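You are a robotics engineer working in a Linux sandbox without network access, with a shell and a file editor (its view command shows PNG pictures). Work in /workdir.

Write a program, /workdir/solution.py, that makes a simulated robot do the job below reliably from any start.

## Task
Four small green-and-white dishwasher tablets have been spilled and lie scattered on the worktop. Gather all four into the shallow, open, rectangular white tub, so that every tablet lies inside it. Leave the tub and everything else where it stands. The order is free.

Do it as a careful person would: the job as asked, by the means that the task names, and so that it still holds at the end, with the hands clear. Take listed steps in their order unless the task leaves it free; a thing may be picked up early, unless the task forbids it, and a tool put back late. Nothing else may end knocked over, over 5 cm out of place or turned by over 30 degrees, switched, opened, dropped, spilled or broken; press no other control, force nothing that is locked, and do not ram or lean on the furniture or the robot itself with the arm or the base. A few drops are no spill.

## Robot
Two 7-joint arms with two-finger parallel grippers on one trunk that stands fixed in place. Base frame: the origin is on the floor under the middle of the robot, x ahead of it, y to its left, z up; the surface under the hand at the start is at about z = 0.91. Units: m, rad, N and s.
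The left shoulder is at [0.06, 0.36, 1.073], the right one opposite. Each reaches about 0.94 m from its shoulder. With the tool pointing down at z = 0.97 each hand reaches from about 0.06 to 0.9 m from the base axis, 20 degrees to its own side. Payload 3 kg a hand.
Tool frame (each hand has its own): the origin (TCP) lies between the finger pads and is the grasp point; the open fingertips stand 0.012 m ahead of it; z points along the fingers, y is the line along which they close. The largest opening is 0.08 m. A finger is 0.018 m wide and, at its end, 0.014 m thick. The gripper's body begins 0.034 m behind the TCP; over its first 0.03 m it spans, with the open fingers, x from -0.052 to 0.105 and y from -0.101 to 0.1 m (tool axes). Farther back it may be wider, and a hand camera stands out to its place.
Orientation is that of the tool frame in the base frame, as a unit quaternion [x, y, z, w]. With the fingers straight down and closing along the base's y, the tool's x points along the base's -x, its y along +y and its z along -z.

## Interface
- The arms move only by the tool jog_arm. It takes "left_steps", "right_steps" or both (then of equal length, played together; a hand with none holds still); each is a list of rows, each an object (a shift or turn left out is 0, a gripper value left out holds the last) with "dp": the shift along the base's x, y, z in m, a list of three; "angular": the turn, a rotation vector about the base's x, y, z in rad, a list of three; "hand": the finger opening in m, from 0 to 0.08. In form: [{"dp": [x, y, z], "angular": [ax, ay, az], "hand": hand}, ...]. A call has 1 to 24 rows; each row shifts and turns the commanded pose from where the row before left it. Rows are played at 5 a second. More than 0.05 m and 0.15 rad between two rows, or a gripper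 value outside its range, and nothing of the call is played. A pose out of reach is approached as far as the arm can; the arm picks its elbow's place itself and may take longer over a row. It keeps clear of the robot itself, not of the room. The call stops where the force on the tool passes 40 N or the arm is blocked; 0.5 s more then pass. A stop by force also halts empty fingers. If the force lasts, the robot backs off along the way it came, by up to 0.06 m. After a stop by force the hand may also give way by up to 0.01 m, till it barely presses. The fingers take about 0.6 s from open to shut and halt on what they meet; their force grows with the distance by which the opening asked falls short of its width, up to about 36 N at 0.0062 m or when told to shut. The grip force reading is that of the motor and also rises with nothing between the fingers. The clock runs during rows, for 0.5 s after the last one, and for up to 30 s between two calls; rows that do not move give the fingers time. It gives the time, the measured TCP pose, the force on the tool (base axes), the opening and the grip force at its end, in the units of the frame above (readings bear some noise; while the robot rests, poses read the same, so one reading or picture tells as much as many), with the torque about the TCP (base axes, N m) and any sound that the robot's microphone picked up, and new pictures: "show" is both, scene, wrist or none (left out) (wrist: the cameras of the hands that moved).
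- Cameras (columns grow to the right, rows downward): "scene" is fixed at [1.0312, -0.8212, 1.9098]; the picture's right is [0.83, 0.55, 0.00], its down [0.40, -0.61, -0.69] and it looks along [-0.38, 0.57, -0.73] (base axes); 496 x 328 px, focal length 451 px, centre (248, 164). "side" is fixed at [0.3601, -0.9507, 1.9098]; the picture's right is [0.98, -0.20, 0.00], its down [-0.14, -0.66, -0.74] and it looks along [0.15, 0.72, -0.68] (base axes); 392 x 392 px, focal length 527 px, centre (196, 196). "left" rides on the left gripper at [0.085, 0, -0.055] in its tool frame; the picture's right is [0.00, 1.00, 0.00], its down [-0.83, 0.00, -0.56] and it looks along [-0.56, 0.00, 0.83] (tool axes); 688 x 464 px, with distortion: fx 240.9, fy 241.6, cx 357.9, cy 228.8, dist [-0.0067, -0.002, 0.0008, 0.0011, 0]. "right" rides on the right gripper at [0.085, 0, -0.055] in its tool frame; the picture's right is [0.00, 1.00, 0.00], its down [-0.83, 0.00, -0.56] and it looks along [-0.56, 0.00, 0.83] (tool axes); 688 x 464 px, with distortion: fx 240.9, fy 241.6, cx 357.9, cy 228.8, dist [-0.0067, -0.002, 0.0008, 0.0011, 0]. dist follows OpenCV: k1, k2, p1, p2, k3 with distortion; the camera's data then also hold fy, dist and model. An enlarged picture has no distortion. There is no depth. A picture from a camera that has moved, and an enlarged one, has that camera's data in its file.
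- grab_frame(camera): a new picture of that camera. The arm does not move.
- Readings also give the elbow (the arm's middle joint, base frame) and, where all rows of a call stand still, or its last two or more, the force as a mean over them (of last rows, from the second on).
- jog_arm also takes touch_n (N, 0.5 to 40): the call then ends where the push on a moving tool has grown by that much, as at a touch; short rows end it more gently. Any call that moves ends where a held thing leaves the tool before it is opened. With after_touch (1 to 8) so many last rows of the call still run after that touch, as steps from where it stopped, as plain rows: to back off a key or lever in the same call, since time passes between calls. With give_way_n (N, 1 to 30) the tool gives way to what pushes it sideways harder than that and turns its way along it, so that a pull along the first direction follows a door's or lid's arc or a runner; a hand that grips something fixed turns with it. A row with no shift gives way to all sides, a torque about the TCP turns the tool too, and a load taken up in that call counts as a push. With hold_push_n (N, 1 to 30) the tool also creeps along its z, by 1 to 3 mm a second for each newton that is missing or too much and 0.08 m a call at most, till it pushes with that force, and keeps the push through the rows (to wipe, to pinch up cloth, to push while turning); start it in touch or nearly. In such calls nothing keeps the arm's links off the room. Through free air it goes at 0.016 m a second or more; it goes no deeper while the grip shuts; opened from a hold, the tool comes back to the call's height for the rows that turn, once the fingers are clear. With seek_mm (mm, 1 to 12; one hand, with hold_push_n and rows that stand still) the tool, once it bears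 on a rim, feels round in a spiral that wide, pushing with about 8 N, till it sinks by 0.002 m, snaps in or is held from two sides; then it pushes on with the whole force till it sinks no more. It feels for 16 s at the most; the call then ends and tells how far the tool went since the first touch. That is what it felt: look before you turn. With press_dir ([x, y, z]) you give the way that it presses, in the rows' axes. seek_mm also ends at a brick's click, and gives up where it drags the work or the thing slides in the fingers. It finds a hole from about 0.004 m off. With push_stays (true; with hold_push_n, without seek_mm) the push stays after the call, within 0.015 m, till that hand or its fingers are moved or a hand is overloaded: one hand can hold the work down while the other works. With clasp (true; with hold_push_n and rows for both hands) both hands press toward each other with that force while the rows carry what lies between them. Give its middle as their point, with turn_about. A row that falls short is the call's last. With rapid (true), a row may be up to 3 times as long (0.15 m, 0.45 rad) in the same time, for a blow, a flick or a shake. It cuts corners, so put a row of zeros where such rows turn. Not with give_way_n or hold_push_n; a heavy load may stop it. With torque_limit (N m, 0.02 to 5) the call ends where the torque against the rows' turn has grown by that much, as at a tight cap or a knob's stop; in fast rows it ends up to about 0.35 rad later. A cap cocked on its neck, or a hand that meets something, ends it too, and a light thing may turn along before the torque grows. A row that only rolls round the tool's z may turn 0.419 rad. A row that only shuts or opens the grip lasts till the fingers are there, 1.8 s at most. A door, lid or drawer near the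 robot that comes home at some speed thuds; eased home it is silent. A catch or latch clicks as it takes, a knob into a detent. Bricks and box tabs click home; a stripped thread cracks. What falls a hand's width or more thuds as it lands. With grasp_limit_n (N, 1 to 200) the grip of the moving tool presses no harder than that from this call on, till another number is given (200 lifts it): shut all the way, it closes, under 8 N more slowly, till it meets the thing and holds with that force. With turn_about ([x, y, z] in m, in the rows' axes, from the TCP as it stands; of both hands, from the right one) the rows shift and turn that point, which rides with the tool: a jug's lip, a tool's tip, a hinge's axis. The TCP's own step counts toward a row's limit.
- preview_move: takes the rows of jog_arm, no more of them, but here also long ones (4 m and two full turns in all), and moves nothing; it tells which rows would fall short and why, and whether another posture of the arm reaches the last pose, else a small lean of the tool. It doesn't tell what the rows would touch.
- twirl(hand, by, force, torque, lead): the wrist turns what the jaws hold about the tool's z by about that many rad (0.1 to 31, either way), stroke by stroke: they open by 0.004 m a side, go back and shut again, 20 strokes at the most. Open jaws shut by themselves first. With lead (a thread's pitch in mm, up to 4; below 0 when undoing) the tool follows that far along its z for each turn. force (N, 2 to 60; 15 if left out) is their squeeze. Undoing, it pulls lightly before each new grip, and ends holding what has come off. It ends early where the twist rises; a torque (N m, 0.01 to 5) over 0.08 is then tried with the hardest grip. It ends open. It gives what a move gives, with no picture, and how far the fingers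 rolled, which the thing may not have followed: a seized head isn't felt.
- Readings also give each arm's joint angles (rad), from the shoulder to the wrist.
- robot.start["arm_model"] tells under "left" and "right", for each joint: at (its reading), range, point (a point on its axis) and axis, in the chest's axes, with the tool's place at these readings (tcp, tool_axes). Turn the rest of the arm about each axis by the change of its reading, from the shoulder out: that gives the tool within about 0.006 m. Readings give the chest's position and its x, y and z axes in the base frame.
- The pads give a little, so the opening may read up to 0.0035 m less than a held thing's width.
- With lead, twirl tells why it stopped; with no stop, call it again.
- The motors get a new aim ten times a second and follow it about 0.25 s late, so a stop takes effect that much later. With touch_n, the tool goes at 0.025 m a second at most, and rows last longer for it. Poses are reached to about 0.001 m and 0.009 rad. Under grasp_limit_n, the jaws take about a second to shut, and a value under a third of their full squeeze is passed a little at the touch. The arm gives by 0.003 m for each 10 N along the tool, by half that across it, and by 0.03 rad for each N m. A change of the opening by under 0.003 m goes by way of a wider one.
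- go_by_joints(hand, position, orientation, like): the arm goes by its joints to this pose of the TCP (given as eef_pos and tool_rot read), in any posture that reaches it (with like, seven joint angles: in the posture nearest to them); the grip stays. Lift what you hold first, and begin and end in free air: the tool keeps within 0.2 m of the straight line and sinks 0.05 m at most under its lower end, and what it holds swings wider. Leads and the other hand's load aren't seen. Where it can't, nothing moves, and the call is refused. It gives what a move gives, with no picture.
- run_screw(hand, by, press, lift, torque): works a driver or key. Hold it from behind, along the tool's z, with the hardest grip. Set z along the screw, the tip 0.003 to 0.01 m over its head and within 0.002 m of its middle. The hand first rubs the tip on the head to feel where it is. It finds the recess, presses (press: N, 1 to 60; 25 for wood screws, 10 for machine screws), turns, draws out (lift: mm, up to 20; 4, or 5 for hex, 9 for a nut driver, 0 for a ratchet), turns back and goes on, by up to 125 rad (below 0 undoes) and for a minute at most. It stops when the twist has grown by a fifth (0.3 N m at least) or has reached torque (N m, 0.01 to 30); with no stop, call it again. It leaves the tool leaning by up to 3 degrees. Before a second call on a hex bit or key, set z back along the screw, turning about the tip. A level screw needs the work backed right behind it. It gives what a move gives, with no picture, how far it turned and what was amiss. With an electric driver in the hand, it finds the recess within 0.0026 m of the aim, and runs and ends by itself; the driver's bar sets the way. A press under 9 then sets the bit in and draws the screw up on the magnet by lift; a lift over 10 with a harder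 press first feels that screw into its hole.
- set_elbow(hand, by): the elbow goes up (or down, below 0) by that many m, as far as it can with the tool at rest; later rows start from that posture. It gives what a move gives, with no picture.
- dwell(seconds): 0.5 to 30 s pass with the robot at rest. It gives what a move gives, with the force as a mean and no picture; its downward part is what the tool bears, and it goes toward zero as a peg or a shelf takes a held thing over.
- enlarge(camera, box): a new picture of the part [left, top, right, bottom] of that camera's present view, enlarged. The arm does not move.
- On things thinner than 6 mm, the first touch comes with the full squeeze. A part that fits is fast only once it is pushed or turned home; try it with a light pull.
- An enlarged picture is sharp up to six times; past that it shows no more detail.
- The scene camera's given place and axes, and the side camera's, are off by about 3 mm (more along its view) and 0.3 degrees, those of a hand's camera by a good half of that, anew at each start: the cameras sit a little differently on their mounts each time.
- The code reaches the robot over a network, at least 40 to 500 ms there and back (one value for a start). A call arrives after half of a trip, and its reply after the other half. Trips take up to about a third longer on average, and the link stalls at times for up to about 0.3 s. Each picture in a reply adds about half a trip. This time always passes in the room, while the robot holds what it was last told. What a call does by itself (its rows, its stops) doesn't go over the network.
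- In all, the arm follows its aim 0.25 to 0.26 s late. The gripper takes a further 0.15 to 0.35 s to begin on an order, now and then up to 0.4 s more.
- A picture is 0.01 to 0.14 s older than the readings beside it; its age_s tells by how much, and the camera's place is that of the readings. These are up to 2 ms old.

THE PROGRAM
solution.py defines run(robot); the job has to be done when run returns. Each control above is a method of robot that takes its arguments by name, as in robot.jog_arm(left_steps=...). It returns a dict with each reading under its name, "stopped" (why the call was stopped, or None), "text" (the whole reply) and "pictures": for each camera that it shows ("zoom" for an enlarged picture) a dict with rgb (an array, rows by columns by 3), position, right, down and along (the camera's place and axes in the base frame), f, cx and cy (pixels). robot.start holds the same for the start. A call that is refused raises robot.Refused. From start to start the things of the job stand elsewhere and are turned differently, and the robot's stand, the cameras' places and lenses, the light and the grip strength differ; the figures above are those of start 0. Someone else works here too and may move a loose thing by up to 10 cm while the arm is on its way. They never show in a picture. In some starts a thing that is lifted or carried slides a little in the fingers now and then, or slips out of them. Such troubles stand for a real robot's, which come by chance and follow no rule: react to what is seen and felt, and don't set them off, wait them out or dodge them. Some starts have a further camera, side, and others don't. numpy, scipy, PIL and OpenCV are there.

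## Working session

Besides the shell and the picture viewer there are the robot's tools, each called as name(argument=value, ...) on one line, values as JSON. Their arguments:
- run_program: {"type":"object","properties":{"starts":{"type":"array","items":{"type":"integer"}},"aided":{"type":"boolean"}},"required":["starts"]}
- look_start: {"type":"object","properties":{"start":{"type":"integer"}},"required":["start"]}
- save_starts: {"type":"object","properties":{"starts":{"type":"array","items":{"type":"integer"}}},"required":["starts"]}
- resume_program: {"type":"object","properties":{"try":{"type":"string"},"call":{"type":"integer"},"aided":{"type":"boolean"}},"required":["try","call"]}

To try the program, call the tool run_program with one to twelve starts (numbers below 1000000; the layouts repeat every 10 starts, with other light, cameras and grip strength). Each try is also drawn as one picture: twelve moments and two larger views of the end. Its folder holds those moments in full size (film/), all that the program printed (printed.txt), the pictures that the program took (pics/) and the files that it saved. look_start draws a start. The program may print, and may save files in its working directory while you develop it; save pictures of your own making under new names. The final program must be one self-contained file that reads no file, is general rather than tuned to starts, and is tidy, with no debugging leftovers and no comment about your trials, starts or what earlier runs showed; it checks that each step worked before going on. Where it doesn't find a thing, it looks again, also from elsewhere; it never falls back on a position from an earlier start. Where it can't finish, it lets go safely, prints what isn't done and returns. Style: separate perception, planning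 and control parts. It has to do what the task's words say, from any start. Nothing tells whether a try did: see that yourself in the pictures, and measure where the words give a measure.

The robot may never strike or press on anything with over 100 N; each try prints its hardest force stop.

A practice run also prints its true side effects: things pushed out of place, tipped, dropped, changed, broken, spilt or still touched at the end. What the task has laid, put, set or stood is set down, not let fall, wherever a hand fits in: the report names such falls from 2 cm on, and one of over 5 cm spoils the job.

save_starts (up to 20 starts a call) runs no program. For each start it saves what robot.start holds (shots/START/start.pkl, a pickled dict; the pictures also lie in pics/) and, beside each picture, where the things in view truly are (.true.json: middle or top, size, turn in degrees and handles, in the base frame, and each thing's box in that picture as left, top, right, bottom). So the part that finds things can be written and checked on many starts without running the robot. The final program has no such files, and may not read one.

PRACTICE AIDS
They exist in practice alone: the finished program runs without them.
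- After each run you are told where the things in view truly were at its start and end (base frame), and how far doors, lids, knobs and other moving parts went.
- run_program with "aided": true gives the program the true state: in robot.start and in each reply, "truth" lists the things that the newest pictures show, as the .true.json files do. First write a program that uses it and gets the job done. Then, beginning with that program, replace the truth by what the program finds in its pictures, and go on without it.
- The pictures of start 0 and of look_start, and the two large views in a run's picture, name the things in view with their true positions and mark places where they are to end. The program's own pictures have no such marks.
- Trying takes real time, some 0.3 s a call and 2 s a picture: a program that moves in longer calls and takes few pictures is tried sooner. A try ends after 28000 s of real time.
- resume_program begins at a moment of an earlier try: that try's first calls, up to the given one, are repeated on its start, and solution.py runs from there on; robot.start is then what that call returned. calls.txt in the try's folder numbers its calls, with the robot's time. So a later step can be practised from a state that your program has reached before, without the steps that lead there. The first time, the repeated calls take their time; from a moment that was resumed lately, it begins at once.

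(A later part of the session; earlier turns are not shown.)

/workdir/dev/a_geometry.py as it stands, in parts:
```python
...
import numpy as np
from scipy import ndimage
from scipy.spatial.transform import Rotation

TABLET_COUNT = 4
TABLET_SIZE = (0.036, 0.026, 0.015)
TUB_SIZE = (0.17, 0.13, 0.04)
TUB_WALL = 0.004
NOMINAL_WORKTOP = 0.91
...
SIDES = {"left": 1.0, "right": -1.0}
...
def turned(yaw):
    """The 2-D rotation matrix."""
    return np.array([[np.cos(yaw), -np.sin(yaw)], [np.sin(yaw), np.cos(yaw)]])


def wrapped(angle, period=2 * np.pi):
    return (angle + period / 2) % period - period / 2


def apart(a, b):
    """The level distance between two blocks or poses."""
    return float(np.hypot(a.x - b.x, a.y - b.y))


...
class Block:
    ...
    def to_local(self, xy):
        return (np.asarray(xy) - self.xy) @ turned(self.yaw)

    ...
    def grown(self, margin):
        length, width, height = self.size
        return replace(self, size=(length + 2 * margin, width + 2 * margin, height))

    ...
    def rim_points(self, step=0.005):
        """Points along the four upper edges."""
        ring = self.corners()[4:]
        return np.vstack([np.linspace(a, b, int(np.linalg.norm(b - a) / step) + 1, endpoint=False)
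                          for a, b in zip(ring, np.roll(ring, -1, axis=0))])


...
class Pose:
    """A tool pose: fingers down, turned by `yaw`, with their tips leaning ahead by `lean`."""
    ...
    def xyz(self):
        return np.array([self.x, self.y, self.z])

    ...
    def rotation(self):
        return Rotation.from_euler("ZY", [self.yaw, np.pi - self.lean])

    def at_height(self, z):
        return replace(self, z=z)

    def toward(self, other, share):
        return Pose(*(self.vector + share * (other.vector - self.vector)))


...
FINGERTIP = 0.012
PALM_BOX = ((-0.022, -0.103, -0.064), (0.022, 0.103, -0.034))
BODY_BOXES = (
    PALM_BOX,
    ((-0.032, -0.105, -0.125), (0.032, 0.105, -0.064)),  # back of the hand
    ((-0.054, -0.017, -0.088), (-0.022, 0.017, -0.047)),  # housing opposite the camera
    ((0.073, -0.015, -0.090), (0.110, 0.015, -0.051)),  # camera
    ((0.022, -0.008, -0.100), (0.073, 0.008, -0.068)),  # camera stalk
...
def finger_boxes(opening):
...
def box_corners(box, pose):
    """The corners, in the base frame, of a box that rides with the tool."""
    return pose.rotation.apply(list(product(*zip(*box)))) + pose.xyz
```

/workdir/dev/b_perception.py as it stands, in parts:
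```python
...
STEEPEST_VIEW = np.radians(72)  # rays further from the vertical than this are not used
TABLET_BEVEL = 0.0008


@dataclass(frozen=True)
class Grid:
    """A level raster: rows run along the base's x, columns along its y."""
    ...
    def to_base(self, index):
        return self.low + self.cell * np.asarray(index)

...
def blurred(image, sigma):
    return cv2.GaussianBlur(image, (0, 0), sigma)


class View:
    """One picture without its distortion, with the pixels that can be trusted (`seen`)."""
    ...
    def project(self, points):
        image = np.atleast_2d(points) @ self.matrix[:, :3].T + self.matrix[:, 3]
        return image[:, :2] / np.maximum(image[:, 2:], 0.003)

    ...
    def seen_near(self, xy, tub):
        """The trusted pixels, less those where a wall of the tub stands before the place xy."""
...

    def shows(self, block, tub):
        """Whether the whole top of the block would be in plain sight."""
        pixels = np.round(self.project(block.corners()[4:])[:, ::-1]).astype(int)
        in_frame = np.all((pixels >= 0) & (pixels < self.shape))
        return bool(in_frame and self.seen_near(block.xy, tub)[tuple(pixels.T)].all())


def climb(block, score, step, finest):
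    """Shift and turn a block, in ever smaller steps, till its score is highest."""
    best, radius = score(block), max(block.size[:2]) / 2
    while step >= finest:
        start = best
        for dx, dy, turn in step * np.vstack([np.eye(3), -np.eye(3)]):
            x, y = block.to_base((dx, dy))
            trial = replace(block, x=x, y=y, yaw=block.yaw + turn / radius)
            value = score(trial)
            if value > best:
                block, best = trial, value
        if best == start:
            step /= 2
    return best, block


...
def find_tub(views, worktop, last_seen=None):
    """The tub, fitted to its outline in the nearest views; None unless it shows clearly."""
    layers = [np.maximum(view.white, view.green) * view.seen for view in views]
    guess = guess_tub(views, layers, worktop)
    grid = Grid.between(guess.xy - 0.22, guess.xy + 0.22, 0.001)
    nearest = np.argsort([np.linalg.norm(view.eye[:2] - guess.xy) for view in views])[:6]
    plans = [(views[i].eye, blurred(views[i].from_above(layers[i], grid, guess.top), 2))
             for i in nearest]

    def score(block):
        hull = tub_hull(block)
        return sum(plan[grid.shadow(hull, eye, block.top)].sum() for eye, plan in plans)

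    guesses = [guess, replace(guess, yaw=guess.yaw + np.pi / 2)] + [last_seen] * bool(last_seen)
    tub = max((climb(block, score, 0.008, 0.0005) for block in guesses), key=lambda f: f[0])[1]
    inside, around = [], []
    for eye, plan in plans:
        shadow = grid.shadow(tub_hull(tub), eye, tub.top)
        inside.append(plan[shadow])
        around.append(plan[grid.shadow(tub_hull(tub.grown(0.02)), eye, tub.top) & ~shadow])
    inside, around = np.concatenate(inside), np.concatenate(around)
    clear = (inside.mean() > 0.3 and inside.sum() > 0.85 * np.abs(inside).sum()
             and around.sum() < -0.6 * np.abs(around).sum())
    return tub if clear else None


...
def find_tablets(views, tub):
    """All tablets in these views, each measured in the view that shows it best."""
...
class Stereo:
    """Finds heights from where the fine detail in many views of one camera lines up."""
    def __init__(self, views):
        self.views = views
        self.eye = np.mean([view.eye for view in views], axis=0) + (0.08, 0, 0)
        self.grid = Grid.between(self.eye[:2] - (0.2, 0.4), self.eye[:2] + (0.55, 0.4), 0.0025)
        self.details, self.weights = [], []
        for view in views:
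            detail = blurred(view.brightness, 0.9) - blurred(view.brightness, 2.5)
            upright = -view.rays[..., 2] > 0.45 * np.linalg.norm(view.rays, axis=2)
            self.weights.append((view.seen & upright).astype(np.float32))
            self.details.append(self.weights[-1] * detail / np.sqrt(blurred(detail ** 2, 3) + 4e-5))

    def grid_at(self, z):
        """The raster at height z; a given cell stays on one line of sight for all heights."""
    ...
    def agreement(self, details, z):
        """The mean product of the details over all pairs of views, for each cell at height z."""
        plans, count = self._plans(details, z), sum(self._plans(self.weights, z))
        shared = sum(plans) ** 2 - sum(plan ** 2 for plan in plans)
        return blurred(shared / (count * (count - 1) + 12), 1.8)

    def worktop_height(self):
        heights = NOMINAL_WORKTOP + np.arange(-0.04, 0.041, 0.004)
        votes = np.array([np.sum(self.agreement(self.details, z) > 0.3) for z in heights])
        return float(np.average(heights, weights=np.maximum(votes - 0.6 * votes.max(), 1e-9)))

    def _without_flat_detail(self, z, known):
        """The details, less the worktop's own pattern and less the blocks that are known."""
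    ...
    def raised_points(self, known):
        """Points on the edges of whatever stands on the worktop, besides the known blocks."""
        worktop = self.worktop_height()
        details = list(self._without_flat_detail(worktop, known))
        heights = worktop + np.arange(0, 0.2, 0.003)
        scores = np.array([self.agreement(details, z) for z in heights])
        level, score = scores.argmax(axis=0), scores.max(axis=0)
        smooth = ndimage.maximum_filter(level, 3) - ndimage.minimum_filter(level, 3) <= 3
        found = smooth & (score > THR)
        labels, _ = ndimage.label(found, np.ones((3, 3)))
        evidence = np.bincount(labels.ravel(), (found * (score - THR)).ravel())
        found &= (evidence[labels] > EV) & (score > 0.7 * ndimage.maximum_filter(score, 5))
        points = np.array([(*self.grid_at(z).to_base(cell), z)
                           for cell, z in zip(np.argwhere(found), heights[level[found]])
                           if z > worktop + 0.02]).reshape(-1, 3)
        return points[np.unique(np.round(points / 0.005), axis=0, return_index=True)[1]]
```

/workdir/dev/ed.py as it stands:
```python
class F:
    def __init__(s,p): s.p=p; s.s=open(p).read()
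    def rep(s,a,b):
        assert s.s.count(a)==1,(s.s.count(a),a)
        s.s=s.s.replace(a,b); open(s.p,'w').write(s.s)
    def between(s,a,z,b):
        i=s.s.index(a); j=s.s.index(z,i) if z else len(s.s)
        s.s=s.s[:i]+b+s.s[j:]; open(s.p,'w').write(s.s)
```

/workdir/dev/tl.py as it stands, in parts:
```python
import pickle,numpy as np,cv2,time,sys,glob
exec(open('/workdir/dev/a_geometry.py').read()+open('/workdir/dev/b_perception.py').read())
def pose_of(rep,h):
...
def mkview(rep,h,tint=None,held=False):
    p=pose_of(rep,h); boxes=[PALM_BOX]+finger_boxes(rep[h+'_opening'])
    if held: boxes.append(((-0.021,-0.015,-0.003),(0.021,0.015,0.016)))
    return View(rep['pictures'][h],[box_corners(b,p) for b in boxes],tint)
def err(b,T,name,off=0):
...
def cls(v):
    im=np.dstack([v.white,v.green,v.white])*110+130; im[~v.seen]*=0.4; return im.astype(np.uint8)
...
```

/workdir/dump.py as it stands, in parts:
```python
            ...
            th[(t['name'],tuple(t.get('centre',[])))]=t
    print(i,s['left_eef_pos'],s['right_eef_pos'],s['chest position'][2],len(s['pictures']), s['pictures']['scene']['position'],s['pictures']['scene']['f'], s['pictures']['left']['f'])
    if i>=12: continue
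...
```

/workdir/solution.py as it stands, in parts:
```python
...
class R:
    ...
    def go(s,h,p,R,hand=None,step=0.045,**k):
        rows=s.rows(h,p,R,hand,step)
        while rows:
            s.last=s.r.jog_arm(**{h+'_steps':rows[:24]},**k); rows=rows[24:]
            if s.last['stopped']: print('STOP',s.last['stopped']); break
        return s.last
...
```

View /tmp/s.png

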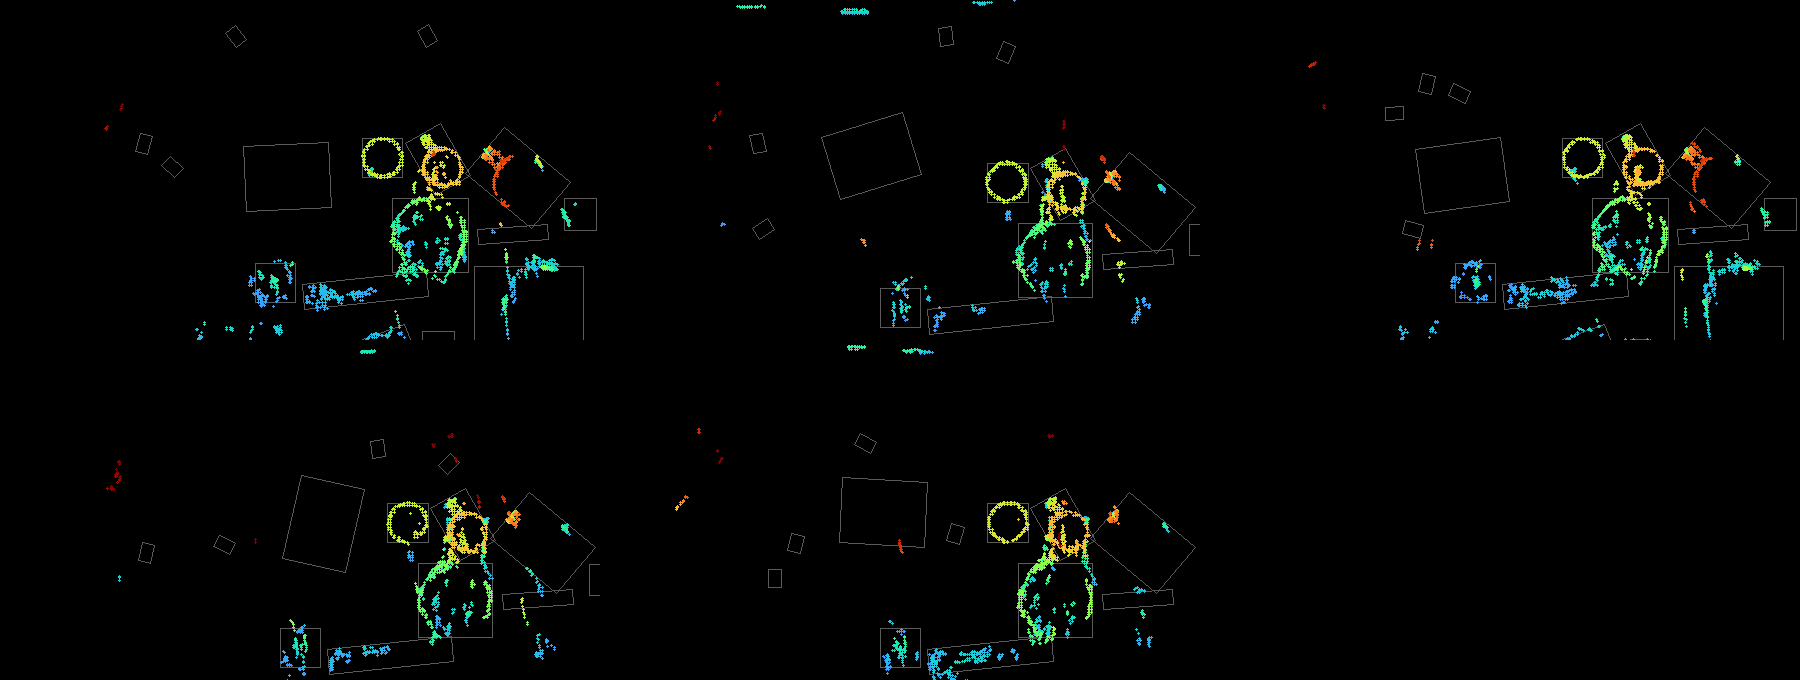

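```bash
cd /workdir; python3 - <<'E'
exec(open('/workdir/dev/ed.py').read())
f=F('/workdir/dev/b_perception.py')
f.rep("blurred(shared / (count * (count - 1) + 12), 1.8)","blurred(shared * (count > 3.5) / (count * (count - 1) + 16), 1.8)")
f.s=f.s.replace("THR","LEAST_AGREEMENT").replace("> EV)","> 1.0)")
f.rep("TABLET_BEVEL = 0.0008\n","TABLET_BEVEL = 0.0008\nLEAST_AGREEMENT = 0.14  # between views, for an edge to count as real\n")
f.rep('''        return points[np.unique(np.round(points / 0.005), axis=0, return_index=True)[1]]
''','''        points = thinned(points, 0.005)
        return points[KDTree(points).query_ball_point(points, 0.025, return_length=True) >= 13]
''')
f.rep("inside.mean() > 0.3 and","inside.mean() > 0.2 and")
f.between("    def shows(","def climb(",'''    def overlooks(self, block):
        """Whether the view onto the block is steep enough to measure it well."""
        return np.linalg.norm(self.eye[:2] - block.xy) < self.eye[2] - block.top + 0.09

    def shows(self, block, tub):
        """Whether the whole top of the block would be in plain sight."""
        pixels = np.round(self.project(block.corners()[4:])[:, ::-1]).astype(int)
        return bool(self.overlooks(block) and np.all((pixels >= 0) & (pixels < self.shape))
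                    and self.seen_near(block.xy, tub)[tuple(pixels.T)].all())


''')
f.s+='''class Scene:
    """What is known of the worktop: the tub, the tablets and points on everything else."""

    def __init__(self, tub, tablets, clutter):
        self.tub, self.tablets, self.clutter = tub, tablets, clutter

    @classmethod
    def from_survey(cls, hand_view_sets, fixed_views):
        """The scene as a survey shows it; None if the tub isn't in sight."""
        stereos = [Stereo(views) for views in hand_view_sets]
        worktop = float(np.mean([stereo.worktop for stereo in stereos]))
        if abs(worktop - NOMINAL_WORKTOP) < 0.008:  # within what the cameras can tell
            worktop = NOMINAL_WORKTOP
        views = sum(hand_view_sets, [])
        tub = find_tub(views, worktop) or (fixed_views and find_tub(fixed_views, worktop))
        if not tub:
            return None
        tablets = find_tablets(views + fixed_views, tub)
        edges = np.vstack([stereo.raised_points([tub] + tablets) for stereo in stereos])
        columns = np.vstack([edges - (0, 0, drop) for drop in np.arange(0, 0.2, 0.02)])
        return cls(tub, tablets, thinned(columns[columns[:, 2] > worktop + 0.01], 0.007))

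    @property
    def worktop(self):
        return self.tub.foot

    def in_tub(self, tablet):
        return bool(self.tub.grown(-2 * TUB_WALL).covers(tablet.xy))

    def loose_tablets(self):
        return [tablet for tablet in self.tablets if not self.in_tub(tablet)]

    def others(self, tablet):
        return [other for other in self.tablets if apart(other, tablet) > 0.018]

    def update_tub(self, view):
        """Measure the tub anew; tells whether this view allowed that."""
        tub = find_tub([view], self.worktop, self.tub)
        if tub is None or not (view.overlooks(tub) or apart(tub, self.tub) > 0.03):
            return False
        turn = wrapped(tub.yaw - self.tub.yaw, np.pi)
        tub = replace(tub, yaw=self.tub.yaw + turn)
        for i, tablet in enumerate(self.tablets):
            if self.in_tub(tablet):
                x, y = tub.to_base(self.tub.to_local(tablet.xy))
                self.tablets[i] = replace(tablet, x=x, y=y, yaw=tablet.yaw + turn)
        self.tub = tub
        return view.overlooks(tub)

    def update_tablets(self, view):
        """Believe this view wherever it sees well; returns the tablets that it shows."""
        found = find_tablets([view], self.tub)
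        known = [tablet for tablet in found if view.shows(tablet, self.tub)]
        known += [old for old in self.tablets if not view.shows(old.grown(0.005), self.tub)
                  and all(apart(old, new) > 0.022 for new in known)]
        known += [glimpse for glimpse in found if all(apart(glimpse, t) > 0.04 for t in known)]
        self.tablets = known
        return found


'''
f.rep('''(blurred(detail ** 2, 3) + 4e-5))
''','''(blurred(detail ** 2, 3) + 4e-5))
        self.worktop = self._worktop_height()
''')
f.rep("def worktop_height(self)","def _worktop_height(self)")
f.rep('''        worktop = self.worktop_height()
        details = list(self._without_flat_detail(worktop, known))
        heights = worktop + np''','''        details = list(self._without_flat_detail(self.worktop, known))
        heights = self.worktop + np''')
f.rep("if z > worktop + 0.02","if z > self.worktop + 0.02")
g=F('/workdir/dev/a_geometry.py')
g.rep("from scipy import ndimage\n","from scipy import ndimage\nfrom scipy.spatial import KDTree\n")
g.rep('''@dataclass(frozen=True)
class Block:''','''def thinned(points, spacing):
    return points[np.unique(np.round(points / spacing), axis=0, return_index=True)[1]]


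@dataclass(frozen=True)
class Block:''')
E
cat > dev/c_planning.py <<'E'
# =============================================================================================
# Planning
# =============================================================================================

TRAVEL_HEIGHT = 0.165  # of the empty hand's TCP over the worktop
HOVER_HEIGHT = 0.09  # from where a tablet is measured before it is gripped
TIP_CLEARANCE = 0.0025  # between fingertips and worktop
RIM_CLEARANCE = 0.012  # between a carried tablet and the tub's rim
RELEASE_SLACK = 0.004  # by which each finger opens in the tub
LEANS = np.radians([0, 10, -10, 18, -18, 26])
YAW_STEP = np.radians(15)
COLLISION_COST = 20.0


class Reach:
    """Which poses one arm reaches without stretching out or winding up its wrist."""

    def __init__(self, model, chest):
        joints = np.array(model["point"]) + chest
        tool_z = np.array(model["tool_axes"][2])
        wrist = joints[4] - chest - model["tcp"]
        self.shoulder = joints[0]
        self.span = 0.975 * np.linalg.norm(joints[[0, 4]] - joints[3], axis=1).sum()
        self.wrist_behind = -wrist @ tool_z
        self.wrist_aside = np.linalg.norm(np.cross(wrist, tool_z))
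        self.roll_sense = -np.sign(tool_z @ model["axis"][6])
        self.roll_range = np.sort(self.roll_sense * np.array(model["range"][6])) + (0.35, -0.35)

    def bearing(self, place):
        """The yaw at which the hand faces straight away from the shoulder."""
        return np.arctan2(place.y - self.shoulder[1], place.x - self.shoulder[0])

    def yaws(self, block):
        """The yaws, in whole steps from the block's own, that the wrist allows there."""
        low, high = (self.bearing(block) + self.roll_range - block.yaw) / YAW_STEP
        return block.yaw + YAW_STEP * np.arange(np.ceil(low), np.floor(high) + 1)

    def covers(self, places, rotation):
        tool_z = rotation.as_matrix()[:, 2]
        flange = places - self.wrist_behind * tool_z - self.shoulder
        aside = np.linalg.norm(np.cross(flange, tool_z), axis=-1) - self.wrist_aside
        return np.hypot(aside, flange @ tool_z) <= self.span

    def drawn_in(self, pose):
        """The pose, shifted toward the shoulder as far as it takes to reach it."""
        home = replace(pose, x=self.shoulder[0], y=self.shoulder[1])
        nearer = (pose.toward(home, share) for share in np.arange(0, 0.6, 0.005))
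        return next((p for p in nearer if self.covers(p.xyz, p.rotation)), pose)


@dataclass(frozen=True)
class Grasp:
    pose: Pose
    opening: float
    cost: float


@dataclass(frozen=True)
class Load:
    """A tablet between the fingers: its corners in the tool frame, and where it was taken."""
    corners: np.ndarray
    width: float
    origin: Pose

    @property
    def box(self):
        return self.corners.min(axis=0), self.corners.max(axis=0)

    def hang(self, pose):
        """How far the tablet reaches below the TCP."""
        return -pose.rotation.apply(self.corners)[:, 2].min()


def gaps(boxes, rotation, places, points):
    """For each place of the TCP, the least signed distance from the boxes to the points."""
    axes = rotation.as_matrix()
    points, places = (points @ axes).astype(np.float32), (places @ axes).astype(np.float32)
    least = np.full(len(places), 0.03)
    for low, high in np.array(boxes, np.float32):
        near = np.all((points > places.min(axis=0) + low - 0.03)
                      & (points < places.max(axis=0) + high + 0.03), axis=1)
        if near.any():
            local = points[near].T[:, None, :] - places.T[:, :, None]
            beyond = np.maximum(low[:, None, None] - local, local - high[:, None, None])
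            outside = np.linalg.norm(np.maximum(beyond, 0), axis=0)
            least = np.minimum(least, (outside + np.minimum(beyond.max(axis=0), 0)).min(axis=1))
    return least


def tightness(gap, wanted):
    """A cost that is zero with all the room that is wanted, and steep where things would touch."""
    return 4 * np.maximum(1 - gap / wanted, 0) ** 2 + COLLISION_COST * (gap < 0.001)


class Obstacles:
    """Rates how closely the hand would come to the things on the worktop."""

    def __init__(self, scene, tablets):
        rim = scene.tub.grown(-TUB_WALL / 2).rim_points()
        self.work = np.vstack([rim, rim - (0, 0, 0.025)] + [t.rim_points() for t in tablets])
        self.clutter, self.worktop = scene.clutter, scene.worktop

    def cost(self, tips, rotation, places):
        """For each place of the TCP; tips are the boxes of the fingers and of what they hold."""
        body = rotation.apply([corner for box in BODY_BOXES for corner in product(*zip(*box))])
        return (tightness(gaps(tips, rotation, places, self.work), 0.013)
                + tightness(gaps(BODY_BOXES, rotation, places, self.work), 0.008)
                + tightness(places[:, 2] + body[:, 2].min() - self.worktop, 0.008)
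                + self.clutter_cost(tips, rotation, places))

    def clutter_cost(self, tips, rotation, places):
        return 2 * tightness(gaps([*tips, *BODY_BOXES], rotation, places, self.clutter), 0.025)


def like_any(pose, others):
    return any(apart(pose, other) < 0.02 and abs(pose.yaw - other.yaw) < 0.4 for other in others)


def plan_grasp(scene, tablet, reach, present, failed):
    """The grasp from above that leaves the most room; None if the tablet is out of reach."""
    obstacles = Obstacles(scene, scene.others(tablet))
    grasps = []
    for yaw, lean, slack in product(reach.yaws(tablet), LEANS, (0.013, 0.007)):
        tip = FINGERTIP * np.cos(lean) + 0.008 * abs(np.sin(lean))
        pose = Pose(tablet.x, tablet.y, tablet.foot + TIP_CLEARANCE + tip, yaw, lean)
        if not reach.covers(pose.at_height(scene.worktop + HOVER_HEIGHT).xyz, pose.rotation):
            continue
        width = np.abs(turned(yaw - tablet.yaw)[1]) @ tablet.size[:2]
        opening = width + 2 * slack
        cost = (obstacles.cost(finger_boxes(opening), pose.rotation, pose.xyz[None])[0]
                + 2.0 * abs(wrapped(yaw - tablet.yaw, np.pi / 2)) + 25 * width - 60 * slack
                + 1.5 * abs(lean) + 0.15 * abs(yaw - reach.bearing(scene.tub))
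                + 0.1 * abs(yaw - present.yaw) + 3 * like_any(pose, failed))
        grasps.append(Grasp(pose, opening, cost))
    return min(grasps, key=lambda grasp: grasp.cost, default=None)


def carry_height(scene, load, *poses):
    return scene.tub.top + RIM_CLEARANCE + max(load.hang(pose) for pose in poses)


def plan_release(scene, load, reach, present, failed):
    """The pose in which the tablet rests on a free spot of the tub's floor; None if out of reach.

    Spots toward the walls are preferred, since they leave the most room for the next tablets.
    """
    tub, obstacles = scene.tub, Obstacles(scene, scene.tablets)
    extent = np.array(tub.size[:2]) / 2 - 0.026
    local = np.array(list(product(np.linspace(-1, 1, 17), np.linspace(-1, 1, 11)))) * extent
    spots = tub.to_base(local)
    spot_costs = (8 * (np.linalg.norm(extent) - np.linalg.norm(local, axis=1))
                  + 0.3 * (np.linalg.norm(spots - present.xyz[:2], axis=1) > 0.012))
    tips = finger_boxes(load.width + 2 * RELEASE_SLACK) + [load.box]
    attitudes = sorted((0.25 * abs(yaw - present.yaw) + 1.5 * abs(lean - load.origin.lean)
                        + 0.3 * abs(lean - present.lean)
                        + 0.3 * abs(wrapped(yaw - tub.yaw, np.pi / 2)), yaw, lean)
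                       for yaw, lean in product(reach.yaws(tub), LEANS)
                       if abs(lean - load.origin.lean) < 0.55)
    best_cost, best = np.inf, None
    for attitude_cost, yaw, lean in attitudes:
        if attitude_cost + spot_costs.min() >= best_cost:
            break
        pose = Pose(0, 0, 0, yaw, lean)
        z = tub.foot + TUB_WALL + load.hang(pose)
        places = np.column_stack([spots, np.full(len(spots), z)])
        usable = reach.covers(places + (0, 0, tub.size[2] + RIM_CLEARANCE), pose.rotation)
        if not usable.any():
            continue
        poses = [Pose(*place, yaw, lean) for place in places[usable]]
        costs = (attitude_cost + spot_costs[usable] + [3 * like_any(p, failed) for p in poses]
                 + obstacles.cost(tips, pose.rotation, places[usable]))
        if costs.min() < best_cost:
            best_cost, best = costs.min(), poses[costs.argmin()]
    return best


def route_cost(obstacles, tips, route):
    """The tightest spot along the straight legs between these poses."""
    poses = [a.toward(b, share) for a, b in zip(route, route[1:]) for share in
             np.linspace(0, 1, 2 + int((apart(a, b) + 0.11 * abs(a.yaw - b.yaw)) / 0.015))]
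    return max(obstacles.clutter_cost(tips, pose.rotation, pose.xyz[None])[0] for pose in poses)


def plan_route(scene, reach, tips, start, goal, height):
    """Poses that lead up, across at no less than this height and around what is in the way."""
    obstacles = Obstacles(scene, [])
    best_cost, best = np.inf, None
    for rise, detour in product((0, 0.02, 0.04, 0.06), (0, 0.06, 0.12)):
        effort = 20 * rise + 2 * detour
        if effort >= best_cost:
            continue
        route = [reach.drawn_in(pose.at_height(height + rise)) for pose in (start, goal)]
        if detour:
            middle = route[0].toward(route[1], 0.5)
            route.insert(1, replace(middle, x=middle.x - detour))
        cost = effort + route_cost(obstacles, tips, route)
        if cost < best_cost:
            best_cost, best = cost, route
    return best + [goal]


def survey_poses(round_number, stops=12):
    """Poses for both hands on two rings; each further round looks from other places.

    The rings slope down toward the back of the worktop, so the wrists stay under wall cupboards.
    """
    outward = (0.0, 0.5, -0.5)[round_number % 3]
    for angle in 2 * np.pi * (np.arange(stops) + 0.37 * round_number % 1) / stops:
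        back, aside = np.cos(angle), np.sin(angle)
        yield {side: Pose(0.51 - 0.15 * back, 0.21 * sign + 0.14 * aside,
                          NOMINAL_WORKTOP + 0.275 + 0.045 * back, sign * outward, 0.14 + 0.07 * back)
               for side, sign in SIDES.items()}


def rest_pose(side):
    return Pose(0.38, 0.46 * SIDES[side], NOMINAL_WORKTOP + 0.25)


E
cat > dev/d_control.py <<'E'
# =============================================================================================
# Control
# =============================================================================================

ROW_TIME, MOST_ROWS = 0.2, 24
FREE_SPEED, CARRY_SPEED, PROBE_SPEED, LANDING_SPEED = 0.2, 0.12, 0.025, 0.01
TURN_SPEED = 0.65
TOUCH_FORCE, GRIP_FORCE = 3.5, 25.0
MOST_STEPS, MOST_SEARCHES = 60, 3


class Setback(Exception):
    """A step didn't work out, and the job has to take stock before it goes on."""


class Bump(Setback):
    """The hand met something where nothing was expected."""


class Hands:
    """Moves the two hands and reads their sensors."""

    def __init__(self, robot):
        self.robot, self.reply = robot, robot.start
        chest = np.array(robot.start["chest position"])
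        self.reach = {side: Reach(robot.start["arm_model"][side], chest) for side in SIDES}
        self.worktop_tint = {}

    def pose(self, side):
        """The measured pose, with the yaw counted the way that the wrist is wound."""
        axes = Rotation.from_quat(self.reply[f"{side}_tool_rot"]).as_matrix()
        pose = Pose(*self.reply[f"{side}_eef_pos"], np.arctan2(-axes[0, 1], axes[1, 1]),
                    np.arctan2(-axes[2, 0], -axes[2, 2]))
        reach = self.reach[side]
        wound = reach.bearing(pose) + reach.roll_sense * self.reply[f"{side}_joint angles"][6]
        return replace(pose, yaw=wound + wrapped(pose.yaw - wound))

    def opening(self, side):
        return self.reply[f"{side}_opening"]

    def holds_something(self, side):
        return self.opening(side) > 0.008 and self.reply[f"{side}_finger_force"] > 4

    def _rows(self, side, goal, shares):
        start = self.pose(side)
        poses = [start.toward(goal, share) for share in shares]
        places = np.array([start.xyz] + [pose.xyz for pose in poses])
        turns = [Rotation.from_quat(self.reply[f"{side}_tool_rot"])] + [p.rotation for p in poses]
        return [{"dp": shift.tolist(), "angular": (after * before.inv()).as_rotvec().tolist()}
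                for shift, before, after in zip(np.diff(places, axis=0), turns, turns[1:])]

    def _play(self, goals, speed, opening=None, **options):
        """Go straight to the goals, easing in and out; returns why that was cut short, if so."""
        changes = [goal.vector - self.pose(side).vector for side, goal in goals.items()]
        seconds = max(max(np.linalg.norm(change[:3]) / speed, np.hypot(*change[3:]) / TURN_SPEED)
                      for change in changes)
        count = max(int(np.ceil(seconds / ROW_TIME)), 1)
        shares = [*(np.arange(count) + 0.5) / count, 1.0]
        rows = {side: self._rows(side, goal, shares) for side, goal in goals.items()}
        if opening is not None:
            for steps in rows.values():
                steps[0]["hand"] = float(min(opening, 0.08))
        for first in range(0, len(shares), MOST_ROWS):
            part = {f"{side}_steps": steps[first:first + MOST_ROWS] for side, steps in rows.items()}
            self.reply = self.robot.jog_arm(**part, **options)
            if self.reply["stopped"]:
                break
        return self.reply["stopped"]

    def move(self, goals, speed=FREE_SPEED, opening=None):
        """Move one hand or both through free air, and make sure that they arrive."""
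        stopped = self._play(goals, speed, opening)
        if stopped:
            raise Setback(stopped)
        for side, goal in goals.items():
            if np.linalg.norm(self.pose(side).xyz - goal.xyz) > 0.012:
                raise Setback(f"the {side} hand fell short of its goal")

    def follow(self, side, route, speed=FREE_SPEED, opening=None):
        for goal in route:
            if np.any(np.abs(goal.vector - self.pose(side).vector) > [0.003] * 3 + [0.03] * 2):
                self.move({side: goal}, speed, opening)
                opening = None
        if opening is not None:
            self.open(side, opening)

    def probe(self, side, goal, speed=PROBE_SPEED):
        """Move slowly and halt at a light touch; tells whether the move was cut short."""
        return bool(self._play({side: goal}, speed, touch_n=TOUCH_FORCE))

    def open(self, side, opening):
        if abs(opening - self.opening(side)) > 0.003:
            self.reply = self.robot.jog_arm(**{f"{side}_steps": [{"hand": float(opening)}]})

    def shut(self, side):
        self.reply = self.robot.jog_arm(**{f"{side}_steps": [{"hand": 0.0}]},
                                        grasp_limit_n=GRIP_FORCE)

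    def view(self, side, held_boxes=()):
        picture = self.robot.grab_frame(camera=side)["pictures"][side]
        boxes = [PALM_BOX, *finger_boxes(self.opening(side)), *held_boxes]
        parts = [box_corners(box, self.pose(side)) for box in boxes]
        return View(picture, parts, self.worktop_tint.get(side))

    def fixed_views(self):
        return [View(self.robot.grab_frame(camera=camera)["pictures"][camera])
                for camera in self.robot.start["pictures"] if camera not in SIDES]


class Job:
    """Takes one checked step after another till all tablets are seen in the tub."""

    def __init__(self, robot):
        self.hands = Hands(robot)
        self.scene = None
        self.side = None  # the hand at work; the other one rests
        self.load = None
        self.failed = []  # poses at which gripping or setting down went wrong
        self.unreachable = []
        self.surveys = self.searches = self.counted = 0

    @property
    def pose(self):
        return self.hands.pose(self.side)

    @property
    def reach(self):
        return self.hands.reach[self.side]

    def gather(self):
        """Tells whether all tablets ended in the tub."""
        setback = None
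        for _ in range(MOST_STEPS):
            try:
                if setback:
                    self.recover(setback)
                    setback = None
                elif self.load:
                    self.place()
                elif self.candidates():
                    self.pick(*self.choose())
                elif self.scene and self.count_in_tub() >= TABLET_COUNT:
                    return True
                elif not self.candidates():
                    if self.searches > MOST_SEARCHES:
                        break
                    self.searches += 1
                    self.survey()
            except Setback as error:
                print(f"Trying again: {error}.")
                setback = error
        return False

    def candidates(self):
        return [tablet for tablet in (self.scene.loose_tablets() if self.scene else [])
                if all(apart(tablet, other) > 0.015 for other in self.unreachable)]

    def survey(self):
        """Look at the whole worktop from many places and build the scene anew."""
        self.employ(None)
        views = {side: [] for side in SIDES}
        for goals in survey_poses(max(self.searches - 1, 0)):
            self.hands.move(goals, opening=None if views["left"] else 0.08)
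            for side in SIDES:
                views[side].append(self.hands.view(side))
        self.hands.move({side: rest_pose(side) for side in SIDES})
        self.hands.worktop_tint = {side: np.median([v.worktop_tint for v in views[side]], axis=0)
                                   for side in SIDES}
        fixed_views = self.hands.fixed_views() if self.searches > 1 else []
        self.scene = Scene.from_survey(list(views.values()), fixed_views) or self.scene

    def employ(self, side):
        """Make this the hand at work, and send the other one to rest."""
        if self.side not in (None, side):
            self.travel(rest_pose(self.side))
        self.side = side

    def travel(self, goal, opening=None):
        """Take the empty hand to the goal, over the top of what stands in between."""
        close = apart(self.pose, goal) < 0.03 and abs(self.pose.yaw - goal.yaw) < 0.3
        height = goal.z if close else self.scene.worktop + TRAVEL_HEIGHT
        route = plan_route(self.scene, self.reach, finger_boxes(0.06), self.pose, goal, height)
        self.hands.follow(self.side, route, FREE_SPEED, opening)

    def carry(self, goal):
        """Carry the tablet, just higher than the tub's rim, to over the goal."""
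        height = carry_height(self.scene, self.load, self.pose, goal)
        tips = finger_boxes(self.load.width) + [self.load.box]
        route = plan_route(self.scene, self.reach, tips, self.pose, goal.at_height(height), height)
        self.hands.follow(self.side, route, CARRY_SPEED)
        self.check_load()

    def look(self):
        """Update the scene from the working hand: (whether it measured the tub, its tablets)."""
        view = self.hands.view(self.side, [self.load.box] if self.load else [])
        return self.scene.update_tub(view), self.scene.update_tablets(view)

    def choose(self):
        """The tablet that is easiest to take, and the hand for it."""
        options = []
        for tablet, side in product(self.candidates(), SIDES):
            reach = self.hands.reach[side]
            grasp = plan_grasp(self.scene, tablet, reach, self.hands.pose(side), self.failed)
            stretch = sum(np.sum((place.xy - reach.shoulder[:2]) ** 2)
                          for place in (tablet, self.scene.tub))
            cost = grasp.cost + 4 * stretch - 0.5 * (side == self.side) if grasp else np.inf
            options.append((cost, tablet, side))
        return min(options, key=lambda option: option[0])[1:]

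    def aim(self, tablet):
        """Hover over the tablet, following it if it has moved; gives it anew, with its grasp."""
        measured = False
        for _ in range(5):
            grasp = plan_grasp(self.scene, tablet, self.reach, self.pose, self.failed)
            if grasp is None:
                raise Setback(f"a tablet lies beyond the {self.side} hand's reach")
            on_target = (measured and apart(grasp.pose, self.pose) < 0.012
                         and abs(grasp.pose.yaw - self.pose.yaw) < 0.3)
            self.travel(grasp.pose.at_height(self.scene.worktop + HOVER_HEIGHT), grasp.opening)
            if on_target:
                break
            in_sight = [t for t in self.look()[1] if not self.scene.in_tub(t)]
            nearest = min(in_sight, key=lambda t: apart(t, tablet), default=None)
            if nearest is None or apart(nearest, tablet) > 0.04:
                self.scene.tablets = self.scene.others(tablet)
                raise Setback("a tablet is no longer where it was seen")
            tablet, measured = nearest, True
        return tablet, grasp

    def pick(self, tablet, side):
        if plan_grasp(self.scene, tablet, self.hands.reach[side], rest_pose(side), []) is None:
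            self.unreachable.append(tablet)
            return
        self.employ(side)
        tablet, grasp = self.aim(tablet)
        if self.hands.probe(side, grasp.pose) and self.pose.z > grasp.pose.z + 0.004:
            self.failed.append(grasp.pose)
            raise Bump("the hand touched something on its way down to a tablet")
        between = [t for t in find_tablets([self.hands.view(side)], self.scene.tub)
                   if apart(t, tablet) < 0.012]
        if not between and not like_any(grasp.pose, self.failed):
            self.failed.append(grasp.pose)
            raise Setback("no tablet shows between the open fingers")
        self.hands.shut(side)
        if not self.hands.holds_something(side):
            self.failed.append(grasp.pose)
            raise Setback("the fingers shut on nothing")
        corners = grasp.pose.rotation.inv().apply(tablet.corners() - self.pose.xyz)
        self.load = Load(corners, self.hands.opening(side), self.pose)
        self.scene.tablets = self.scene.others(tablet)
        self.carry(self.pose)

    def check_load(self):
        if not self.hands.holds_something(self.side):
            raise Setback("the tablet slipped out of the fingers")

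    def place(self):
        """Bring the tablet over a free spot of the tub as it stands now, and set it down."""
        measured = False
        for _ in range(5):
            goal = plan_release(self.scene, self.load, self.reach, self.pose, self.failed)
            if goal is None:
                raise Setback(f"the tub stands beyond the {self.side} hand's reach")
            on_target = (measured and apart(goal, self.pose) < 0.015
                         and abs(goal.yaw - self.pose.yaw) < 0.3)
            self.carry(goal)
            if on_target:
                break
            measured = self.look()[0]
        self.set_down(goal)
        self.searches = 1
        self.count_in_tub()

    def set_down(self, goal):
        """Lower the tablet till it touches the surface at the goal, then let go."""
        touched = (self.hands.probe(self.side, goal.at_height(goal.z + 0.01))
                   or self.hands.probe(self.side, goal.at_height(goal.z - 0.007), LANDING_SPEED))
        self.check_load()
        if touched and self.pose.z > goal.z + 0.011:
            self.failed.append(goal)
            raise Setback("the tablet met something before it was down")
        self.hands.open(self.side, self.hands.opening(self.side) + 2 * RELEASE_SLACK)
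        self.load = None

    def rise(self):
        """Lift the hand straight up, clear of its surroundings and to where it sees well."""
        high = self.pose.at_height(max(self.pose.z, self.scene.worktop + TRAVEL_HEIGHT))
        route = [self.reach.drawn_in(high)]
        if apart(route[0], high) > 0.002:
            route.insert(0, high.at_height(max(self.pose.z, self.scene.tub.top + 0.03)))
        self.hands.follow(self.side, route, CARRY_SPEED)

    def count_in_tub(self):
        """Look into the tub from above, and count the tablets that this picture shows there."""
        tub = self.scene.tub
        self.employ(self.side or ("left" if tub.y > 0 else "right"))
        self.rise()
        if apart(self.pose, tub) > 0.1:
            above = Pose(tub.x, tub.y, self.scene.worktop + TRAVEL_HEIGHT, self.reach.bearing(tub))
            self.travel(self.reach.drawn_in(above))
        self.counted = sum(self.scene.in_tub(tablet) for tablet in self.look()[1])
        return self.counted

    def recover(self, setback):
        """Get the hand clear and see how things lie now."""
        if self.side is None:
            return
        if self.load and self.hands.holds_something(self.side):
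            self.carry(self.pose)
        else:
            self.load = None
            self.rise()
            self.hands.open(self.side, 0.06)
        self.look()

    def withdraw(self):
        """Put down what is still held where it was taken, and bring the hands to rest."""
        if self.load and self.hands.holds_something(self.side):
            self.carry(self.load.origin)
            self.set_down(self.load.origin)
        self.load = None
        if self.side:
            self.rise()
        self.employ(None)


def run(robot):
    job = Job(robot)
    done = job.gather()
    job.withdraw()
    if done:
        print(f"All {TABLET_COUNT} tablets lie in the tub.")
    else:
        print(f"Not done: {job.counted} of {TABLET_COUNT} tablets were last seen in the tub.")
E
cat > dev/z_debug.py <<'E'


# ---- development logging ----
import pickle as _pk, sys as _sys
_run = run
def _fmt(o):
    if isinstance(o,Block): return 'B(%.3f %.3f %.0f%s)'%(o.x,o.y,np.degrees(wrapped(o.yaw,np.pi)),'' if o.size in (TABLET_SIZE,TUB_SIZE) else ' '+str(o.size))
    if isinstance(o,Pose): return 'P(%.3f %.3f %.3f y%.0f l%.0f)'%(o.x,o.y,o.z,np.degrees(o.yaw),np.degrees(o.lean))
    if isinstance(o,Grasp): return 'G(%s %.3f c%.2f)'%(_fmt(o.pose),o.opening,o.cost)
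    if isinstance(o,(list,tuple)): return '['+' '.join(_fmt(a) for a in o)+']'
    if isinstance(o,(View,Scene)): return type(o).__name__
    if isinstance(o,np.ndarray): return str(np.round(o,4).tolist())
    return str(o)
def run(robot):
    log=open('log.txt','w',buffering=1); rec=[]; st={'last':robot.start,'n':0}
    class W:
        start=robot.start; Refused=robot.Refused
        def __getattr__(s,name):
            def call(**k):
                r=getattr(robot,name)(**k); st['n']+=1
                if name=='jog_arm':
                    st['last']=r; hs=[h for h in SIDES if h+'_steps' in k]
                    if len(hs)==1:
                        h=hs[0]; extra={a:b for a,b in r.items() if a not in robot.start and 'allow a turn' not in a and 'mean force' not in a}
                        print('    #%d %.1f %s %s open %.4f ff %.0f f %s elb %.2f q7 %.2f %s %s'%(st['n'],r['clock'],h,r[h+'_eef_pos'],r[h+'_opening'],r[h+'_finger_force'],r[h+'_ft_force'],r[h+'_elbow'][2],r[h+'_joint angles'][6],(r['stopped'] or '')[:110],extra or ''),file=log)
                if r.get('pictures'):
                    d={a:b for a,b in st['last'].items() if a not in('pictures','text')}; d['truth']=r.get('truth'); d['n']=st['n']
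                    d['pictures']={c:{**p,'rgb':cv2.imencode('.png',p['rgb'],[cv2.IMWRITE_PNG_COMPRESSION,1])[1]} for c,p in r['pictures'].items()}; rec.append(d)
                return r
            return call
    def trace(cls,name):
        f=getattr(cls,name,None)
        if f is None: return
        def g(self,*a,**k):
            if name not in('look','count_in_tub','aim'): print('>',name,_fmt(a),file=log)
            try: r=f(self,*a,**k)
            except Exception as e: print('!',name,repr(e)[:150],file=log); raise
            if name in('look','count_in_tub','aim'): print('<',name,'#%d'%st['n'],_fmt(r),'| tub',_fmt(self.scene.tub),len(self.scene.tablets),file=log)
            if name=='survey' and self.scene: print('  scene',_fmt(self.scene.tub),_fmt(self.scene.tablets),len(self.scene.clutter),file=log); np.save('clutter.npy',self.scene.clutter)
            return r
        setattr(cls,name,g)
    for n in 'survey look aim pick place set_down count_in_tub recover withdraw'.split(): trace(Job,n)
    try: _run(W())
    finally: _pk.dump(rec,open('rec.pkl','wb')); log.close()
E
cat > dev/build.sh <<'E'
#!/bin/bash
cd /workdir/dev; cat a_geometry.py b_perception.py c_planning.py d_control.py $@ > ../solution.py; python3 -c "import ast;ast.parse(open('../solution.py').read())"
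E
chmod +x dev/build.sh; dev/build.sh z_debug.py
cat > /tmp/pl.py <<'E'
exec(open('/workdir/dev/tl.py').read()); exec(open('/workdir/solution.py').read())
for i in [17,19]:
    st,out=pickle.load(open(f'runs/004_start{i}/survey.pkl','rb'))
    t=time.process_time(); sc=Scene.from_survey([[mkview(o,h) for o in out] for h in SIDES],[]); print(time.process_time()-t,len(sc.clutter)); np.save(f'/tmp/clutter{i}.npy',sc.clutter)
    R={h:Reach(st['arm_model'][h],np.array(st['chest position'])) for h in SIDES}
    for tb in list(sc.tablets):
        h='left' if tb.y>0 else 'right'; t=time.time()
        g=plan_grasp(sc,tb,R[h],rest_pose(h),[]); t1=time.time()
        load=Load(g.pose.rotation.inv().apply(tb.corners()-g.pose.xyz),0.026,g.pose); sc.tablets=sc.others(tb)
        p=plan_release(sc,load,R[h],g.pose,[]); t2=time.time(); hgt=carry_height(sc,load,p,g.pose)
        rt=plan_route(sc,R[h],finger_boxes(0.03),g.pose,p.at_height(hgt),hgt)
        print(_fmt(tb),_fmt(g),'gap',gaps(BODY_BOXES,g.pose.rotation,g.pose.xyz[None],sc.clutter).round(3),_fmt(p),sc.tub.to_local(p.xyz[:2]).round(3),len(rt),round(rt[0].z,3),'%.1f %.1f %.1f'%(t1-t,t2-t1,time.time()-t2))
        sc.tablets.append(replace(tb,x=p.x,y=p.y,yaw=tb.yaw+p.yaw-g.pose.yaw,foot=0.914))
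print(vars(R['left']),vars(R['right']))
E
python3 /tmp/pl.py
```

```text
10.301932307 1948
B(0.567 0.298 -45) G(P(0.567 0.298 0.926 y-45 l18) 0.052 c0.53) gap [0.023] P(0.737 0.033 0.933 y-13 l10) [-0.052 -0.   ] 4 1.001 0.4 1.2 0.1
B(0.537 0.155 8) G(P(0.537 0.155 0.924 y8 l0) 0.052 c-0.03) gap [0.03] P(0.635 0.049 0.928 y-13 l0) [0.052 0.008] 4 0.976 0.3 0.1 0.0
B(0.729 -0.154 64) G(P(0.729 -0.154 0.924 y64 l0) 0.052 c0.06) gap [0.03] P(0.687 0.077 0.928 y77 l0) [ 0.007 -0.031] 3 0.976 0.2 0.2 0.0
B(0.745 -0.310 -15) G(P(0.745 -0.310 0.924 y-15 l0) 0.052 c0.02) gap [0.03] P(0.687 0.013 0.928 y62 l0) [-0.007  0.031] 3 0.976 0.2 1.5 0.0
7.584223568999999 2081
B(0.527 -0.075 61) G(P(0.527 -0.075 0.924 y61 l0) 0.052 c0.06) gap [0.03] P(0.662 -0.090 0.928 y87 l0) [-0.052  0.   ] 3 0.976 0.4 0.2 0.0
B(0.725 -0.213 -12) G(P(0.725 -0.213 0.924 y-12 l0) 0.052 c-0.00) gap [0.03] P(0.634 -0.014 0.928 y-3 l0) [0.022 0.031] 4 0.976 0.5 0.2 0.0
B(0.709 0.111 -16) G(P(0.709 0.111 0.924 y74 l0) 0.062 c1.75) gap [0.015] P(0.624 -0.066 0.928 y-3 l0) [-0.03   0.039] 4 1.036 0.5 3.3 0.4
B(0.795 -0.254 0) G(P(0.795 -0.254 0.924 y0 l0) 0.052 c-0.06) gap [0.03] P(0.680 -0.032 0.935 y-3 l26) [ 0.007 -0.016] 4 0.983 0.3 7.0 0.2
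{'shoulder': array([0.06  , 0.3601, 1.0732]), 'span': np.float64(0.7013350047516326), 'wrist_behind': np.float64(0.20700000000000013), 'wrist_aside': np.float64(0.08805679985100524), 'roll_sense': np.float64(1.0), 'roll_range': array([-3.29774,  1.72694])} {'shoulder': array([ 0.06  , -0.3599,  1.0732]), 'span': np.float64(0.7013110790434707), 'wrist_behind': np.float64(0.20697776000000007), 'wrist_aside': np.float64(0.08807415616825628), 'roll_sense': np.float64(-1.0), 'roll_range': array([-1.72694,  3.29774])}
```

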